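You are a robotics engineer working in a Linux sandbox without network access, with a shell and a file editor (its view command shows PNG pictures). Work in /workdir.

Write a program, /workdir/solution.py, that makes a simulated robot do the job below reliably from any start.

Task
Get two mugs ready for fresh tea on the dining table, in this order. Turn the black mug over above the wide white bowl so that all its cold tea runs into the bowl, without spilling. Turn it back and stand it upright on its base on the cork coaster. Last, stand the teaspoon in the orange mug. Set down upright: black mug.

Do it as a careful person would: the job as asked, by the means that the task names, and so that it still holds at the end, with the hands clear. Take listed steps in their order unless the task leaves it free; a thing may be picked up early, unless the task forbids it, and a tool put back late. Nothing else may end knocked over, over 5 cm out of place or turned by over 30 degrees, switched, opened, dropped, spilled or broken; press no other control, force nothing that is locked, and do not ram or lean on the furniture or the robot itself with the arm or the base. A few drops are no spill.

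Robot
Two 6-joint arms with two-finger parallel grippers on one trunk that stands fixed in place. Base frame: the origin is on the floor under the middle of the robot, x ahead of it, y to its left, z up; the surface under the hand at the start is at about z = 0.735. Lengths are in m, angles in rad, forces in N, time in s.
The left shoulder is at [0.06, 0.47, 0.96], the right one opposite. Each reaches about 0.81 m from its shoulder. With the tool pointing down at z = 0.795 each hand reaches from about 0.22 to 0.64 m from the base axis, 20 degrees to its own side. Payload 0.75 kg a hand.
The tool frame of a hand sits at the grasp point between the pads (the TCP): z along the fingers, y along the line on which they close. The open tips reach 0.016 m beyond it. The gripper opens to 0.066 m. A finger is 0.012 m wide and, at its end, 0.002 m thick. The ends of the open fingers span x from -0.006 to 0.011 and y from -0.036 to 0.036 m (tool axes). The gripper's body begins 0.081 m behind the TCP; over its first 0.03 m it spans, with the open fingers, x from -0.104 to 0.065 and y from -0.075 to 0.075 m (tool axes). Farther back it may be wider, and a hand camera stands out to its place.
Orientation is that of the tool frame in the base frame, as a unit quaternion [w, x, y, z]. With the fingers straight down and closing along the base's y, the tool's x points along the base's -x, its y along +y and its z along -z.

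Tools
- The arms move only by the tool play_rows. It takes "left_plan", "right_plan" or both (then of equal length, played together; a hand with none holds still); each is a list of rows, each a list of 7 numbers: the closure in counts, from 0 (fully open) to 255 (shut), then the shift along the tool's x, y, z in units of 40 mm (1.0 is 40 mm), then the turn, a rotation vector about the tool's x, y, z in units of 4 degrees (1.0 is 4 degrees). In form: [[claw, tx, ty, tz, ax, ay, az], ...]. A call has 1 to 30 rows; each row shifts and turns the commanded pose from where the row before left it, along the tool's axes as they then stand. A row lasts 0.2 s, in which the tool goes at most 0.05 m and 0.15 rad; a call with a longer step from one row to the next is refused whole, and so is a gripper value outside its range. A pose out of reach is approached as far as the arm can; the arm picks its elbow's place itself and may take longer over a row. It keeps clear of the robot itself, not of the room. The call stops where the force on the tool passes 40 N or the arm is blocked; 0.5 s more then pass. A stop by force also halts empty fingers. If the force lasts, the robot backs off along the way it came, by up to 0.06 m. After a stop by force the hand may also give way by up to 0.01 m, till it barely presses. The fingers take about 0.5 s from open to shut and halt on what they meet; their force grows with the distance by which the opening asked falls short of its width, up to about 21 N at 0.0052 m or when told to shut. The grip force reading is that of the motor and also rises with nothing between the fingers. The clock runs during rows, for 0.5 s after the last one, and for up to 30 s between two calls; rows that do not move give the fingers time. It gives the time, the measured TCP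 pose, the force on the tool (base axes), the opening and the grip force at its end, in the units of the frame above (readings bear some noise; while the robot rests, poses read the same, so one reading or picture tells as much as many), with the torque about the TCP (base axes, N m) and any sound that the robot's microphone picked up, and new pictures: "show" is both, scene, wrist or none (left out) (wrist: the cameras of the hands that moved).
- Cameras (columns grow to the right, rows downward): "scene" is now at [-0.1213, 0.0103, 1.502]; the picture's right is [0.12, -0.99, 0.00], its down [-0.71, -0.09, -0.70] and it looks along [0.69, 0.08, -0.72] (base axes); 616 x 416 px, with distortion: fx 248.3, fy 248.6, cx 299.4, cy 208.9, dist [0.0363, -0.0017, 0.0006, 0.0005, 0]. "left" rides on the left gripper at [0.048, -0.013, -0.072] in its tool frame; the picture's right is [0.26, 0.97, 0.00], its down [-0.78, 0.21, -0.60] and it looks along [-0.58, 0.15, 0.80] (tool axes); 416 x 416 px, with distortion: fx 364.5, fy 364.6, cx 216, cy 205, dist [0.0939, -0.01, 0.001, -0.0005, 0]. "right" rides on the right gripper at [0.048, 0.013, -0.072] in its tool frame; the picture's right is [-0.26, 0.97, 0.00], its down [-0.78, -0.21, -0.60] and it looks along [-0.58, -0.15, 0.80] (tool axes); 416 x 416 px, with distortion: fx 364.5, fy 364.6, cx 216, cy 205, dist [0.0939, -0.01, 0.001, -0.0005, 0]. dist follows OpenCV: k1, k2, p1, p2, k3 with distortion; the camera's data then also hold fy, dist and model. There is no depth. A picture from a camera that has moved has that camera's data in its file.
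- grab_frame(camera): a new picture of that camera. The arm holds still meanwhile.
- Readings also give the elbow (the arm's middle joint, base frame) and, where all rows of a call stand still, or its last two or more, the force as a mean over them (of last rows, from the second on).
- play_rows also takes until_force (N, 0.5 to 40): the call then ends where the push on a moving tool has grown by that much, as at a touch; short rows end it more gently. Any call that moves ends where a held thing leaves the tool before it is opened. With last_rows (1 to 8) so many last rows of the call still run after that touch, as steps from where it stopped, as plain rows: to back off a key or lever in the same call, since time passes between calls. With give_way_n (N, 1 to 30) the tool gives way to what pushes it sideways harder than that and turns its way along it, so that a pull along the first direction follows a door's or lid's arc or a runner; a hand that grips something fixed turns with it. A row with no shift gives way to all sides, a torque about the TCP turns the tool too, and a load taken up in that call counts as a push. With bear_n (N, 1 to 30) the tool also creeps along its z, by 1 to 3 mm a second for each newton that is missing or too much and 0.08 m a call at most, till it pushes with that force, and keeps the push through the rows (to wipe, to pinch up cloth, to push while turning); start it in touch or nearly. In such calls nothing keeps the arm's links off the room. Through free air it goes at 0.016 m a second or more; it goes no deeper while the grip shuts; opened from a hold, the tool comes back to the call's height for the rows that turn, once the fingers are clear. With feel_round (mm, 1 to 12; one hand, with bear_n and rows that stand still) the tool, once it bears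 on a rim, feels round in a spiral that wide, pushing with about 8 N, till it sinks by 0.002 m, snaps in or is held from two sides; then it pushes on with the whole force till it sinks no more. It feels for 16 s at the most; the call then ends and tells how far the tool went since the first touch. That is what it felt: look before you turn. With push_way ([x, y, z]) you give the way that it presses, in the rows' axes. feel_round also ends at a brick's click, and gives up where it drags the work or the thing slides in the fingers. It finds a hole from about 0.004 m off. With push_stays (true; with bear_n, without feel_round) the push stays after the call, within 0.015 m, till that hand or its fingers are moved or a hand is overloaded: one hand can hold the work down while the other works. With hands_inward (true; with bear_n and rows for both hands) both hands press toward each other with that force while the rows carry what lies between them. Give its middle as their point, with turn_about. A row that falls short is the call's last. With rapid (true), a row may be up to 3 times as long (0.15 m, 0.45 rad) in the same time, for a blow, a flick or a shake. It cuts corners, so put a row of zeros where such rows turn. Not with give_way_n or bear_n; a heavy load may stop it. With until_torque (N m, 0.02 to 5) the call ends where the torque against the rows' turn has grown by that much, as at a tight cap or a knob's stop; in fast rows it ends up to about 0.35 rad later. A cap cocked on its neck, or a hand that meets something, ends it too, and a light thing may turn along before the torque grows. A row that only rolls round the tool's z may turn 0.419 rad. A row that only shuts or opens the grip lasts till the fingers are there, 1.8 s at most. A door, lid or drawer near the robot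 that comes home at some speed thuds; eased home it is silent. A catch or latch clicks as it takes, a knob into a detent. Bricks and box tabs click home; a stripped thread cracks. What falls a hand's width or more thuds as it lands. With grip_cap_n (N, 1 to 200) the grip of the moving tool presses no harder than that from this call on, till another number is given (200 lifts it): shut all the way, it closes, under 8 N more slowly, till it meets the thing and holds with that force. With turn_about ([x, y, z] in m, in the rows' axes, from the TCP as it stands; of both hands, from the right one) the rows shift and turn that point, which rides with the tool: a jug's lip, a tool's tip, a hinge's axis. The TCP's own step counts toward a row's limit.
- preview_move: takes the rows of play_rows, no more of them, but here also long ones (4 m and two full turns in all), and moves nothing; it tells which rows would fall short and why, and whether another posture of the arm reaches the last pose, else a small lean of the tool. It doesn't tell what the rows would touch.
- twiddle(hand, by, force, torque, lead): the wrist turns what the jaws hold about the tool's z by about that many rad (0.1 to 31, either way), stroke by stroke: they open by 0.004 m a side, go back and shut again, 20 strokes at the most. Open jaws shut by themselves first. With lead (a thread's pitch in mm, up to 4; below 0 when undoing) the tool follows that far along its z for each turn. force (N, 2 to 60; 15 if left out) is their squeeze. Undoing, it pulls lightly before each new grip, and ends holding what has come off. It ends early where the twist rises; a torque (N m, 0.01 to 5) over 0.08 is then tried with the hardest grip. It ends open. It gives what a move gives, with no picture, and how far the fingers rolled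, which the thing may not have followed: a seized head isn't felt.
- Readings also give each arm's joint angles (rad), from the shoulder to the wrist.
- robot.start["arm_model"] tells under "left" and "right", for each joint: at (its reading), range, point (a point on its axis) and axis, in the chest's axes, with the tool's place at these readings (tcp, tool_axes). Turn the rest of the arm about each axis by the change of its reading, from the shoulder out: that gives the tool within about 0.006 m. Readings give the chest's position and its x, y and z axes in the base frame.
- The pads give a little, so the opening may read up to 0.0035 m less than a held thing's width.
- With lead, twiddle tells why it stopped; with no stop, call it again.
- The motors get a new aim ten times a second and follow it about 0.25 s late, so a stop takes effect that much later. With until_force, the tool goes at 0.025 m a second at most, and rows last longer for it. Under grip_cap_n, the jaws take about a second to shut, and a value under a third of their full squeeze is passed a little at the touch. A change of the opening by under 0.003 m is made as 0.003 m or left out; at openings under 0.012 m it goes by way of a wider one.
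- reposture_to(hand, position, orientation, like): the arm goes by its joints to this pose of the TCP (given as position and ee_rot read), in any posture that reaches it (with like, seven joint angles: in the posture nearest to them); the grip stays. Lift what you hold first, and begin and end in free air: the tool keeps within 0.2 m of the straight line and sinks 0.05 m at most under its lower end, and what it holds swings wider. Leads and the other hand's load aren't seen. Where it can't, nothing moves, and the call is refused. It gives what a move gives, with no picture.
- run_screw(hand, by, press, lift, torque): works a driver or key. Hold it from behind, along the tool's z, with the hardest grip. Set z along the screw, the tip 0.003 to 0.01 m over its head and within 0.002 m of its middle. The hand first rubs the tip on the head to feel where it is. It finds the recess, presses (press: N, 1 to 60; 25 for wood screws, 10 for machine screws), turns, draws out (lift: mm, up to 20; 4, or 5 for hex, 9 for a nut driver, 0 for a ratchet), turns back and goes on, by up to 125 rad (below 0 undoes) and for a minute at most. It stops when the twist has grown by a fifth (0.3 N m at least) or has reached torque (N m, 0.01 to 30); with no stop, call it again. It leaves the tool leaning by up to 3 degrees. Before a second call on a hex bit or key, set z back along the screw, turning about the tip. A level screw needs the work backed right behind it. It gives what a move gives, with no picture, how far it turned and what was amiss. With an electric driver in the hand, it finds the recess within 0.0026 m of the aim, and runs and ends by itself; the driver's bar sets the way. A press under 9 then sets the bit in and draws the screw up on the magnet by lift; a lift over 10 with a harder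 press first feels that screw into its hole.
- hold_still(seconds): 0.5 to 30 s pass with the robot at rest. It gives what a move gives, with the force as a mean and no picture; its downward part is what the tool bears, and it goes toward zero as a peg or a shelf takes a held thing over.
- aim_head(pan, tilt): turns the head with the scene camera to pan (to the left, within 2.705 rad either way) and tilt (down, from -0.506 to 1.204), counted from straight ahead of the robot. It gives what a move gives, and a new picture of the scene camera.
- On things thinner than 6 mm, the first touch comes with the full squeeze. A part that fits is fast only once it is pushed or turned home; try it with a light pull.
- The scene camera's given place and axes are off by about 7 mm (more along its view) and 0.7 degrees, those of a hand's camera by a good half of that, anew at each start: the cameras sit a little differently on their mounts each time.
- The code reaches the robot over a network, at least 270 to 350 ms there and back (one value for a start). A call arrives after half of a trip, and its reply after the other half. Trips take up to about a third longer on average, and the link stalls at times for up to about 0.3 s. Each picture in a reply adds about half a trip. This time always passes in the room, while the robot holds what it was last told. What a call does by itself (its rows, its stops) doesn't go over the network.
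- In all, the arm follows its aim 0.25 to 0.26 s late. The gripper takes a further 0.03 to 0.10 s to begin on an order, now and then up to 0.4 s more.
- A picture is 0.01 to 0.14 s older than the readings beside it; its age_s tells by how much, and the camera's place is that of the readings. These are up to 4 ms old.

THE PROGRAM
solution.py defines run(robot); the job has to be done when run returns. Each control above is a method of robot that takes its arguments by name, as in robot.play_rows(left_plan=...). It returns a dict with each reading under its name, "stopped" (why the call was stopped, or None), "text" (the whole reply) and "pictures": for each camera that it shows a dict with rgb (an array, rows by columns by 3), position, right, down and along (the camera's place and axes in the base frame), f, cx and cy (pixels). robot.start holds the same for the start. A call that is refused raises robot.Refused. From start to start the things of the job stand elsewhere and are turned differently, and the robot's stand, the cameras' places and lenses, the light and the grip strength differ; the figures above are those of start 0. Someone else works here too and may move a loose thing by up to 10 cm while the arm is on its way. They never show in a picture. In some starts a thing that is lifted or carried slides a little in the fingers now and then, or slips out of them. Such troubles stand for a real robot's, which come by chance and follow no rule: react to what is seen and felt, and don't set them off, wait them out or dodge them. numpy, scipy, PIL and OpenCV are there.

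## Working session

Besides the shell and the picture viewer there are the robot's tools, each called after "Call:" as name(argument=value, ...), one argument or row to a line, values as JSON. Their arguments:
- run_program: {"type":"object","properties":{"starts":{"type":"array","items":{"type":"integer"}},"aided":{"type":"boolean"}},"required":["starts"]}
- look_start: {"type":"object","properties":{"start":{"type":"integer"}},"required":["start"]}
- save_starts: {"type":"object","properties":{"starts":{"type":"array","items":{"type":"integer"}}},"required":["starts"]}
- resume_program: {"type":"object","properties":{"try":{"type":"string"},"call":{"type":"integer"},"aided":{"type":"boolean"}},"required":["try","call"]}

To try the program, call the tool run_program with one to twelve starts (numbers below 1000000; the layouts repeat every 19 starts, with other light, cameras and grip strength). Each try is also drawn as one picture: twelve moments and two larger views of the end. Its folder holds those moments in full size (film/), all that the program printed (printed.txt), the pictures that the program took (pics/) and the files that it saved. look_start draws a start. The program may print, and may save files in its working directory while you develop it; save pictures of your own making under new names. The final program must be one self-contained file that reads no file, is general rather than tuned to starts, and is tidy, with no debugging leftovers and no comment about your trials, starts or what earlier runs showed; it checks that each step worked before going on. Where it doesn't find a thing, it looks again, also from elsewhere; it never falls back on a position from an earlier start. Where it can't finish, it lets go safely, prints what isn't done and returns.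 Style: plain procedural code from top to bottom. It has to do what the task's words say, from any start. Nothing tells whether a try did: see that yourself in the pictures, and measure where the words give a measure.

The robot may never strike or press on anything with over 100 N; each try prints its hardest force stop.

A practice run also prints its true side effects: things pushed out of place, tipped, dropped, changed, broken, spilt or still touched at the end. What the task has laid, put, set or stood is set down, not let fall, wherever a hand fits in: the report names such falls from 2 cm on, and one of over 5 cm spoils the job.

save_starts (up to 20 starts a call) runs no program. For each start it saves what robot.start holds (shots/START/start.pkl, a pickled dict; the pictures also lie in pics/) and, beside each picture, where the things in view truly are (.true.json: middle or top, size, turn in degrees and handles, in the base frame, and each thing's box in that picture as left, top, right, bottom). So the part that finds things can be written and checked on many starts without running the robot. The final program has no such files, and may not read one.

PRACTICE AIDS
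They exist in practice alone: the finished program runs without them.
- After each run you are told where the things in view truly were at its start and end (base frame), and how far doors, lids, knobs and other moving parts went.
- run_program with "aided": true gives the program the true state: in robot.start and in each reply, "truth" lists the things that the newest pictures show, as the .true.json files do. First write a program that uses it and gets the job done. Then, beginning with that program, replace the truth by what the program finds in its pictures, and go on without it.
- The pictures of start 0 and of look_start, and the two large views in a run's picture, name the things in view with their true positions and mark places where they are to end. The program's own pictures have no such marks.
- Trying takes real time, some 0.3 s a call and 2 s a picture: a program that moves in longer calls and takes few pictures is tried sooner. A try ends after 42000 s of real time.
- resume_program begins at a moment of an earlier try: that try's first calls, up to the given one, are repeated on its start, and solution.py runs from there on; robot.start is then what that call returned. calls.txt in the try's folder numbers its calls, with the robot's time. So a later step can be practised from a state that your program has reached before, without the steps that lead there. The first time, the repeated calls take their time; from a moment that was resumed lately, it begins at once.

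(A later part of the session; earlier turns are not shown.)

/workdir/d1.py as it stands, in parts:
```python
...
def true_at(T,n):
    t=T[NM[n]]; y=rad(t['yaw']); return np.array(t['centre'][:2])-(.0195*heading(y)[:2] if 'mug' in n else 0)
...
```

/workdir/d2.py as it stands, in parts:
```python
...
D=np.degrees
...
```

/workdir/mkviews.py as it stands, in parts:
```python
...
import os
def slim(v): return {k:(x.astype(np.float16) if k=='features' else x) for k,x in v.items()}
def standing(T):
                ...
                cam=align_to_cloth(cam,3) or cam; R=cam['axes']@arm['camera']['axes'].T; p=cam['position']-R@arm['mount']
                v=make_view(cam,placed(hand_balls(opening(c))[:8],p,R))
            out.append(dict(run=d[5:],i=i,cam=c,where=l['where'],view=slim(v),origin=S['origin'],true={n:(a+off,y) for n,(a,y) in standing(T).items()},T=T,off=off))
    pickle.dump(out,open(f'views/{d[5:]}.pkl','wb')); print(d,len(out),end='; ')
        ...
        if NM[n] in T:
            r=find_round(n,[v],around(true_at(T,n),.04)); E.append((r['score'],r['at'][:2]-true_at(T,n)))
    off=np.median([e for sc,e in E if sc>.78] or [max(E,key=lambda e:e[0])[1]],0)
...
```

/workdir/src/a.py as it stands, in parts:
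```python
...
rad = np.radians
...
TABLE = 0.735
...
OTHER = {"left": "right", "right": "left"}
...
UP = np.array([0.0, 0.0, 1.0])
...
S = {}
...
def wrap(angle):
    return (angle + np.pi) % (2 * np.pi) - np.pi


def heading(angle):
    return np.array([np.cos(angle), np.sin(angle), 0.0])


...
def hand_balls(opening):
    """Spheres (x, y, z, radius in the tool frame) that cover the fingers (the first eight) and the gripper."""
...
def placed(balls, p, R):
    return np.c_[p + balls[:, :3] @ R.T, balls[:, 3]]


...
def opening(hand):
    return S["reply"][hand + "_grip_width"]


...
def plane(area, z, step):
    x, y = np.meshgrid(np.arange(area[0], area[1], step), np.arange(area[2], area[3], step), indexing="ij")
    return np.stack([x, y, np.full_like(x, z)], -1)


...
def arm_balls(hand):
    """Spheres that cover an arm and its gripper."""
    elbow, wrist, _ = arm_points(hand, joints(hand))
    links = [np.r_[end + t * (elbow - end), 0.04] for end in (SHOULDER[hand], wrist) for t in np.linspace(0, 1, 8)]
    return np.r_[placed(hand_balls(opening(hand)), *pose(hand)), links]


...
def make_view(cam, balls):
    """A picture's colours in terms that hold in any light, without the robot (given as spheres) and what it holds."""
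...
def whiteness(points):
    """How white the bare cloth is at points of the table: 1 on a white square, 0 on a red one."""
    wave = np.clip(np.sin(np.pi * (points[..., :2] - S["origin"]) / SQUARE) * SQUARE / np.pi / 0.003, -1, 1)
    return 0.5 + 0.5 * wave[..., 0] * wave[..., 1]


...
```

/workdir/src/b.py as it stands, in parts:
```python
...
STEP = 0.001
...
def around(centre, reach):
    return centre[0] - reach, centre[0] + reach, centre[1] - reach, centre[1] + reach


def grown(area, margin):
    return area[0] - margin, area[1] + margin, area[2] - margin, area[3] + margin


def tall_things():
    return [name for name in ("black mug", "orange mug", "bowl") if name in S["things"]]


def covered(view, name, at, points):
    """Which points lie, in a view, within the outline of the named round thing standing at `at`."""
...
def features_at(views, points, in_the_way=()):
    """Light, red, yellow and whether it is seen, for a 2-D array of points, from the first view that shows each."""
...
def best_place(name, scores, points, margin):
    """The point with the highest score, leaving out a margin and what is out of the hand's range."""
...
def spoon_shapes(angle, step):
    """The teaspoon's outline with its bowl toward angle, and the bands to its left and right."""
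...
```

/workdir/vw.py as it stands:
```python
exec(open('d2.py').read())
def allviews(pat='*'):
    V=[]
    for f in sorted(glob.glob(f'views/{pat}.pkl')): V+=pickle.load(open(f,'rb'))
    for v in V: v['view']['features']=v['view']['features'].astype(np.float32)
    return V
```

View /workdir/v/m.png

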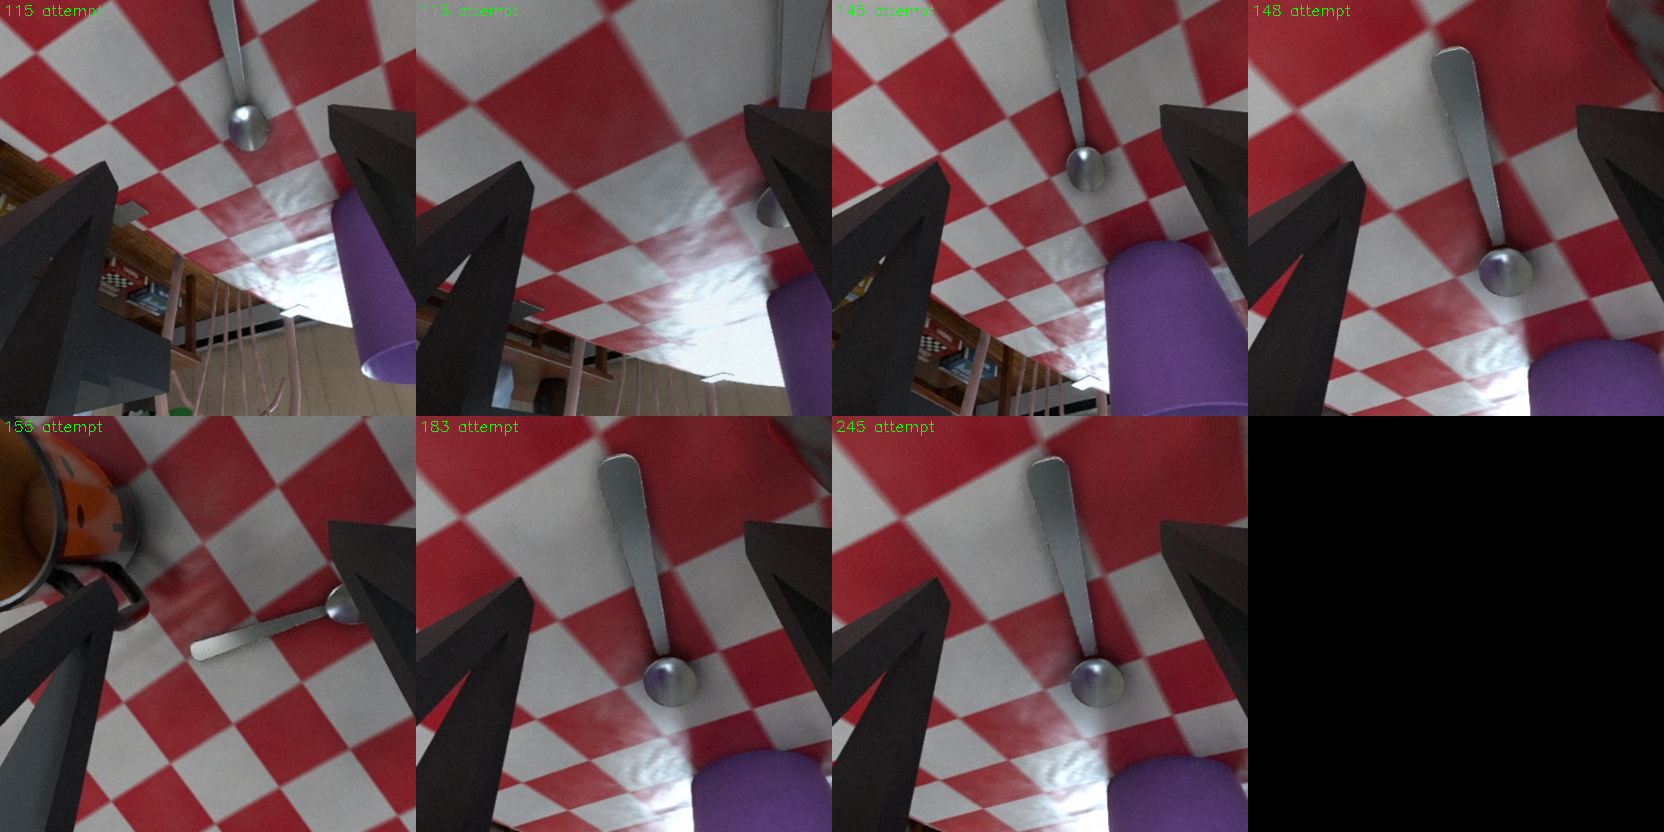

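```bash
cd /workdir; python - <<'E'
s=open('mkviews.py').read()
s=s.replace("v=make_view(cam,placed(hand_balls(opening(c))[:8],p,R))","v=make_view(cam,np.r_[placed(hand_balls(opening(c))[:8],p,R),arm_balls(OTHER[c])])")
s=s.replace("where=l['where'],","where=l['where'].replace('attempt>',''),").replace("k=='features'","k in('features','clear')")
s=s.replace("around(true_at(T,n),.04))","around(true_at(T,n),.04),TABLE)")
open('mkviews.py','w').write(s)
E
python mkviews.py 014; ls views; cat > sp.py <<'E'
P=dict(hid=0.2,dark=1,er=0,res=0,lo=.25,sc=.3,side=.7,gt=.3,win=.025)
def match_spoon(views, area, step, angles):
    margin, height = round(0.08 / step), 0.006
    table = plane(grown(area, margin * step), TABLE, step)
    points = table + UP * height
    steel, foreign, total = 0.01*P.get('hs',.2), 0.01*P['hid'], 0.01
    for view in views:
        light, red, yellow, seen = features_at([view], points).transpose(2, 0, 1)
        for name in tall_things():
            seen = seen * (1 - covered(view, name, S["things"][name]["at"], points))
        if P['er']:
            k=2*round(P['er']/step)+1; seen=cv2.erode(seen,np.ones((k,k),np.uint8))
        rays = points - view["position"]
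        white = whiteness(points - rays * height / rays[..., 2:]).astype(np.float32)
        shade = cv2.medianBlur(np.clip(128 + 100 * light, 0, 255).astype(np.uint8), 2 * round(P['win'] / step) + 1) / np.float32(100) - 1.28
        grey = np.clip(1.3 - (abs(red) + abs(yellow)) / P['gt'], 0, 1) * (1 - white + white * np.clip(abs(light - shade) / P['sc'] - P['lo'], 0, 1))
        dark = {0:0,1:(-light - 0.5) / 0.4,2:(shade-light-.4)/.4,3:(-light - 0.9) / 0.4}[P['dark']]
        weight = seen * (np.float32(view['f']/250) / np.linalg.norm(rays,axis=-1).astype(np.float32))**P['res']
        steel = steel + weight * grey
        foreign = foreign + weight * np.maximum(grey, np.clip(np.maximum(dark, (yellow - 0.08) / 0.1), 0, 1))
        total = total + weight
    steel, foreign = steel / total, foreign / total
    places = []
    for angle in angles:
        inside, left, right = spoon_shapes(angle, step)
        left, right = cv2.filter2D(foreign, -1, left), cv2.filter2D(foreign, -1, right)
        scores = cv2.filter2D(steel, -1, inside) - P['side'] * np.maximum(left, right) - (1-P['side']) * np.minimum(left, right)
        if EX is not None:
            d=table[...,:2]-EX[0]; u=heading(EX[1])[:2]; al=np.clip(d@u,-.09,.09); scores=np.where(np.linalg.norm(d-al[...,None]*u,axis=-1)<.04,-1,scores)
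        places.append(dict(best_place("teaspoon", scores, table, margin), angle=angle))
    return max(places, key=lambda place: place["score"])
E
cat > t44.py <<'E'
exec(open('vw.py').read()+open('sp.py').read())
import multiprocessing as mp
cv2.setNumThreads(1)
V=allviews(); n='teaspoon'; C=[]
for k,v in enumerate(V):
    if n not in v['true'] or v['cam']!='scene': continue
    w=v['where']; prev=V[k-1] if V[k-1]['run']==v['run'] and V[k-1]['i']==v['i']-1 and V[k-1]['cam']=='right' else None
    if w=='start': kind='start'
    elif v['i']==4 or 'pick_up_spoon>search' in w: kind='survey'
    elif 'pick_up_spoon' in w and prev: kind='pick'
    else: continue
    if kind=='start' and k%3: continue
    if v['run']=='014_start5' and v['i']>250: continue
    C.append((kind,v,([prev['view']] if kind=='pick' else [])+[v['view']]))
def ev(a):
    global EX
    par,j=a; P.update(par); kind,v,views=C[j]
    S['origin']=v['origin']; S['things']={m:dict(at=np.r_[a,TABLE]) for m,(a,y) in v['true'].items() if m!=n}; at,yaw=v['true'][n]; yaw+=np.pi/2
    EX=None; t=match_spoon(views,around(at,.012),STEP,yaw+rad(np.arange(-6,6.1,1.5))); e=np.linalg.norm(t['at'][:2]-at)*1e3; ea=D(wrap(t['angle']-yaw))
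    r=match_spoon(views,around(at,.03),.002,yaw+np.pi+rad(np.arange(-5,5.1,5)))
    EX=(at,yaw); f=match_spoon(views,around(at,.13) if kind=='pick' else (.22,.7,-.54,.16),.002,rad(np.arange(0,360,10)))
    return t['score'],e,abs(ea),f['score'],t['score']-r['score'],*f['at'][:2]
P0=dict(P)
with mp.Pool(2) as pool:
  for par in eval(sys.argv[1]):
    R=np.array(pool.map(ev,[({**P0,**par},j) for j in range(len(C))])); print(par)
    for k in('survey','start','pick'):
        J=[j for j,c in enumerate(C) if c[0]==k]; a=R[J]
        with np.printoptions(precision=2): print('  ',k,len(J),'true',np.percentile(a[:,0],[0,10,50]),'false',np.percentile(a[:,3],[50,90,100]),'err',np.percentile(a[:,1],[50,90,100]).round(1),'ang',np.percentile(a[:,2],[90,100]).round(),'flip',np.percentile(a[:,4],[0,10]))
        if len(sys.argv)>2:
            for j in sorted(J,key=lambda j:R[j,0])[:3]+sorted(J,key=lambda j:-R[j,3])[:3]: print('      ',C[j][1]['run'],C[j][1]['i'],' '.join('%.2f'%x for x in R[j]))
E
time python t44.py "[{},dict(dark=2),dict(dark=2,hid=.6),dict(dark=2,hid=.6,er=.006,res=1)]" v
```

```text
runs/014_start11 30; runs/014_start2 30; runs/014_start5 110; runs/014_start7 30; 009_start0.pkl
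009_start1.pkl
009_start2.pkl
009_start3.pkl
012_start10.pkl
012_start11.pkl
012_start12.pkl
012_start13.pkl
012_start2.pkl
012_start3.pkl
012_start4.pkl
012_start5.pkl
012_start6.pkl
012_start7.pkl
012_start8.pkl
012_start9.pkl
014_start11.pkl
014_start2.pkl
014_start5.pkl
014_start7.pkl
shots.pkl
{}
   survey 32 true [0.27 0.35 0.56] false [0.2  0.24 0.24] err [2.2 3.6 5.1] ang [3. 3.] flip [0.07 0.09]
       014_start5 138 0.27 1.00 1.50 0.21 0.07 0.29 -0.32
       014_start5 210 0.31 1.00 1.50 0.21 0.09 0.29 -0.32
       014_start5 236 0.33 1.00 1.50 0.21 0.09 0.29 -0.32
       014_start2 67 0.57 2.00 1.50 0.24 0.21 0.26 -0.37
       014_start2 4 0.59 2.00 1.50 0.24 0.21 0.26 -0.37
       012_start2 4 0.60 2.24 1.50 0.24 0.21 0.26 -0.37
   start 13 true [0.39 0.44 0.51] false [0.23 0.26 0.28] err [2.  4.8 6.1] ang [2. 2.] flip [0.08 0.09]
       shot104 0 0.39 3.61 1.50 0.28 0.11 0.63 -0.17
       shot119 0 0.43 1.00 0.00 0.23 0.09 0.63 -0.32
       shot101 0 0.46 5.10 1.50 0.25 0.08 0.68 -0.28
       shot104 0 0.39 3.61 1.50 0.28 0.11 0.63 -0.17
       shot110 0 0.66 6.08 1.50 0.26 0.21 0.50 -0.32
       shot101 0 0.46 5.10 1.50 0.25 0.08 0.68 -0.28
   pick 38 true [0.22 0.26 0.52] false [0.23 0.4  0.5 ] err [ 2.2  4.2 13. ] ang [3. 3.] flip [0.   0.09]
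       014_start5 119 0.22 13.00 3.00 0.50 0.00 0.62 -0.32
       014_start5 149 0.24 2.24 0.00 0.27 0.08 0.61 -0.32
       014_start5 218 0.25 1.41 0.00 0.33 0.07 0.62 -0.33
       014_start5 119 0.22 13.00 3.00 0.50 0.00 0.62 -0.32
       014_start7 75 0.53 5.00 1.50 0.43 0.18 0.48 -0.33
       012_start3 64 0.66 3.61 1.50 0.41 0.22 0.50 -0.34
{'dark': 2}
   survey 32 true [0.31 0.37 0.58] false [0.28 0.35 0.35] err [2.2 4.2 5.1] ang [3. 3.] flip [0.08 0.09]
       014_start5 138 0.31 1.00 1.50 0.35 0.08 0.23 -0.17
       014_start5 210 0.32 1.00 3.00 0.35 0.09 0.23 -0.17
       014_start5 236 0.35 1.00 3.00 0.35 0.09 0.23 -0.17
       014_start5 141 0.37 0.00 1.50 0.35 0.12 0.23 -0.17
       014_start5 210 0.32 1.00 3.00 0.35 0.09 0.23 -0.17
       014_start5 236 0.35 1.00 3.00 0.35 0.09 0.23 -0.17
   start 13 true [0.41 0.44 0.52] false [0.31 0.33 0.34] err [2.8 4.9 6.1] ang [3. 3.] flip [0.08 0.09]
       shot104 0 0.41 2.83 1.50 0.33 0.12 0.63 -0.17
       shot119 0 0.44 1.00 0.00 0.31 0.09 0.22 -0.41
       shot101 0 0.46 5.10 1.50 0.28 0.08 0.25 -0.47
       shot5 0 0.48 1.00 1.50 0.34 0.12 0.23 -0.41
       shot113 0 0.66 3.16 0.00 0.33 0.15 0.67 -0.54
       shot104 0 0.41 2.83 1.50 0.33 0.12 0.63 -0.17
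   pick 38 true [0.3  0.4  0.56] false [0.27 0.41 0.51] err [2.2 4.5 8.5] ang [3. 3.] flip [-0.01  0.1 ]
       014_start5 119 0.30 8.54 3.00 0.51 -0.01 0.62 -0.32
       014_start5 218 0.37 1.41 0.00 0.37 0.08 0.62 -0.33
       014_start5 246 0.38 1.41 0.00 0.44 0.09 0.62 -0.32
       014_start5 119 0.30 8.54 3.00 0.51 -0.01 0.62 -0.32
       014_start7 75 0.59 5.00 1.50 0.45 0.19 0.48 -0.33
       014_start5 246 0.38 1.41 0.00 0.44 0.09 0.62 -0.32
{'dark': 2, 'hid': 0.6}
   survey 32 true [0.3  0.37 0.57] false [0.27 0.34 0.34] err [2.2 4.2 5.1] ang [3. 3.] flip [0.08 0.09]
       014_start5 138 0.30 1.00 1.50 0.34 0.08 0.23 -0.17
       014_start5 210 0.32 1.00 3.00 0.34 0.09 0.23 -0.17
       014_start5 236 0.34 1.00 3.00 0.34 0.09 0.23 -0.17
       014_start5 141 0.36 0.00 1.50 0.34 0.12 0.23 -0.17
       014_start5 210 0.32 1.00 3.00 0.34 0.09 0.23 -0.17
       014_start5 236 0.34 1.00 3.00 0.34 0.09 0.23 -0.17
   start 13 true [0.41 0.44 0.51] false [0.27 0.32 0.34] err [2.8 4.9 6.1] ang [3. 3.] flip [0.08 0.09]
       shot104 0 0.41 2.83 1.50 0.27 0.12 0.62 -0.54
       shot119 0 0.43 1.00 0.00 0.31 0.09 0.22 -0.41
       shot101 0 0.46 5.10 1.50 0.28 0.08 0.25 -0.47
       shot5 0 0.48 1.00 1.50 0.34 0.12 0.23 -0.41
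       shot113 0 0.65 3.16 0.00 0.33 0.15 0.67 -0.54
       shot119 0 0.43 1.00 0.00 0.31 0.09 0.22 -0.41
   pick 38 true [0.22 0.4  0.55] false [0.19 0.27 0.3 ] err [ 2.2  4.5 10.8] ang [3. 3.] flip [-0.01  0.1 ]
       014_start5 119 0.22 10.77 3.00 0.29 -0.01 0.56 -0.29
       014_start5 218 0.37 1.41 0.00 0.19 0.08 0.39 -0.35
       014_start5 246 0.38 1.41 0.00 0.21 0.09 0.38 -0.35
       014_start7 75 0.59 5.00 1.50 0.30 0.19 0.48 -0.33
       014_start5 119 0.22 10.77 3.00 0.29 -0.01 0.56 -0.29
       014_start2 75 0.64 1.00 0.00 0.29 0.18 0.21 -0.46
{'dark': 2, 'hid': 0.6, 'er': 0.006, 'res': 1}
   survey 32 true [0.3  0.37 0.57] false [0.27 0.34 0.35] err [2.2 4.2 5.1] ang [3. 3.] flip [0.08 0.09]
       014_start5 138 0.30 1.00 1.50 0.34 0.08 0.23 -0.17
       014_start5 210 0.32 1.00 3.00 0.35 0.09 0.23 -0.17
       014_start5 236 0.34 1.00 3.00 0.34 0.09 0.23 -0.17
       012_start4 4 0.55 0.00 3.00 0.35 0.17 0.23 -0.13
       014_start5 141 0.36 0.00 1.50 0.35 0.12 0.23 -0.17
       014_start5 210 0.32 1.00 3.00 0.35 0.09 0.23 -0.17
   start 13 true [0.41 0.44 0.51] false [0.27 0.32 0.34] err [2.8 4.9 6.1] ang [3. 3.] flip [0.08 0.09]
       shot104 0 0.41 2.83 1.50 0.27 0.12 0.62 -0.54
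       shot119 0 0.43 1.00 0.00 0.31 0.09 0.22 -0.41
       shot101 0 0.46 5.10 1.50 0.28 0.08 0.25 -0.47
       shot5 0 0.47 1.00 1.50 0.34 0.12 0.22 0.13
       shot113 0 0.65 3.16 0.00 0.33 0.15 0.67 -0.54
       shot119 0 0.43 1.00 0.00 0.31 0.09 0.22 -0.41
   pick 38 true [0.16 0.44 0.55] false [0.17 0.26 0.29] err [2.9 4.5 8.1] ang [2. 3.] flip [0.   0.11]
       014_start5 119 0.16 8.06 3.00 0.29 0.00 0.42 -0.40
       014_start5 167 0.43 2.00 0.00 0.16 0.11 0.38 -0.35
       014_start5 149 0.43 2.00 0.00 0.16 0.10 0.38 -0.35
       014_start2 75 0.72 2.83 0.00 0.29 0.19 0.21 -0.46
       014_start2 72 0.66 2.83 0.00 0.29 0.19 0.21 -0.46
       014_start5 119 0.16 8.06 3.00 0.29 0.00 0.42 -0.40
real	2m17.706s
user	4m1.536s
sys	0m9.934s
```

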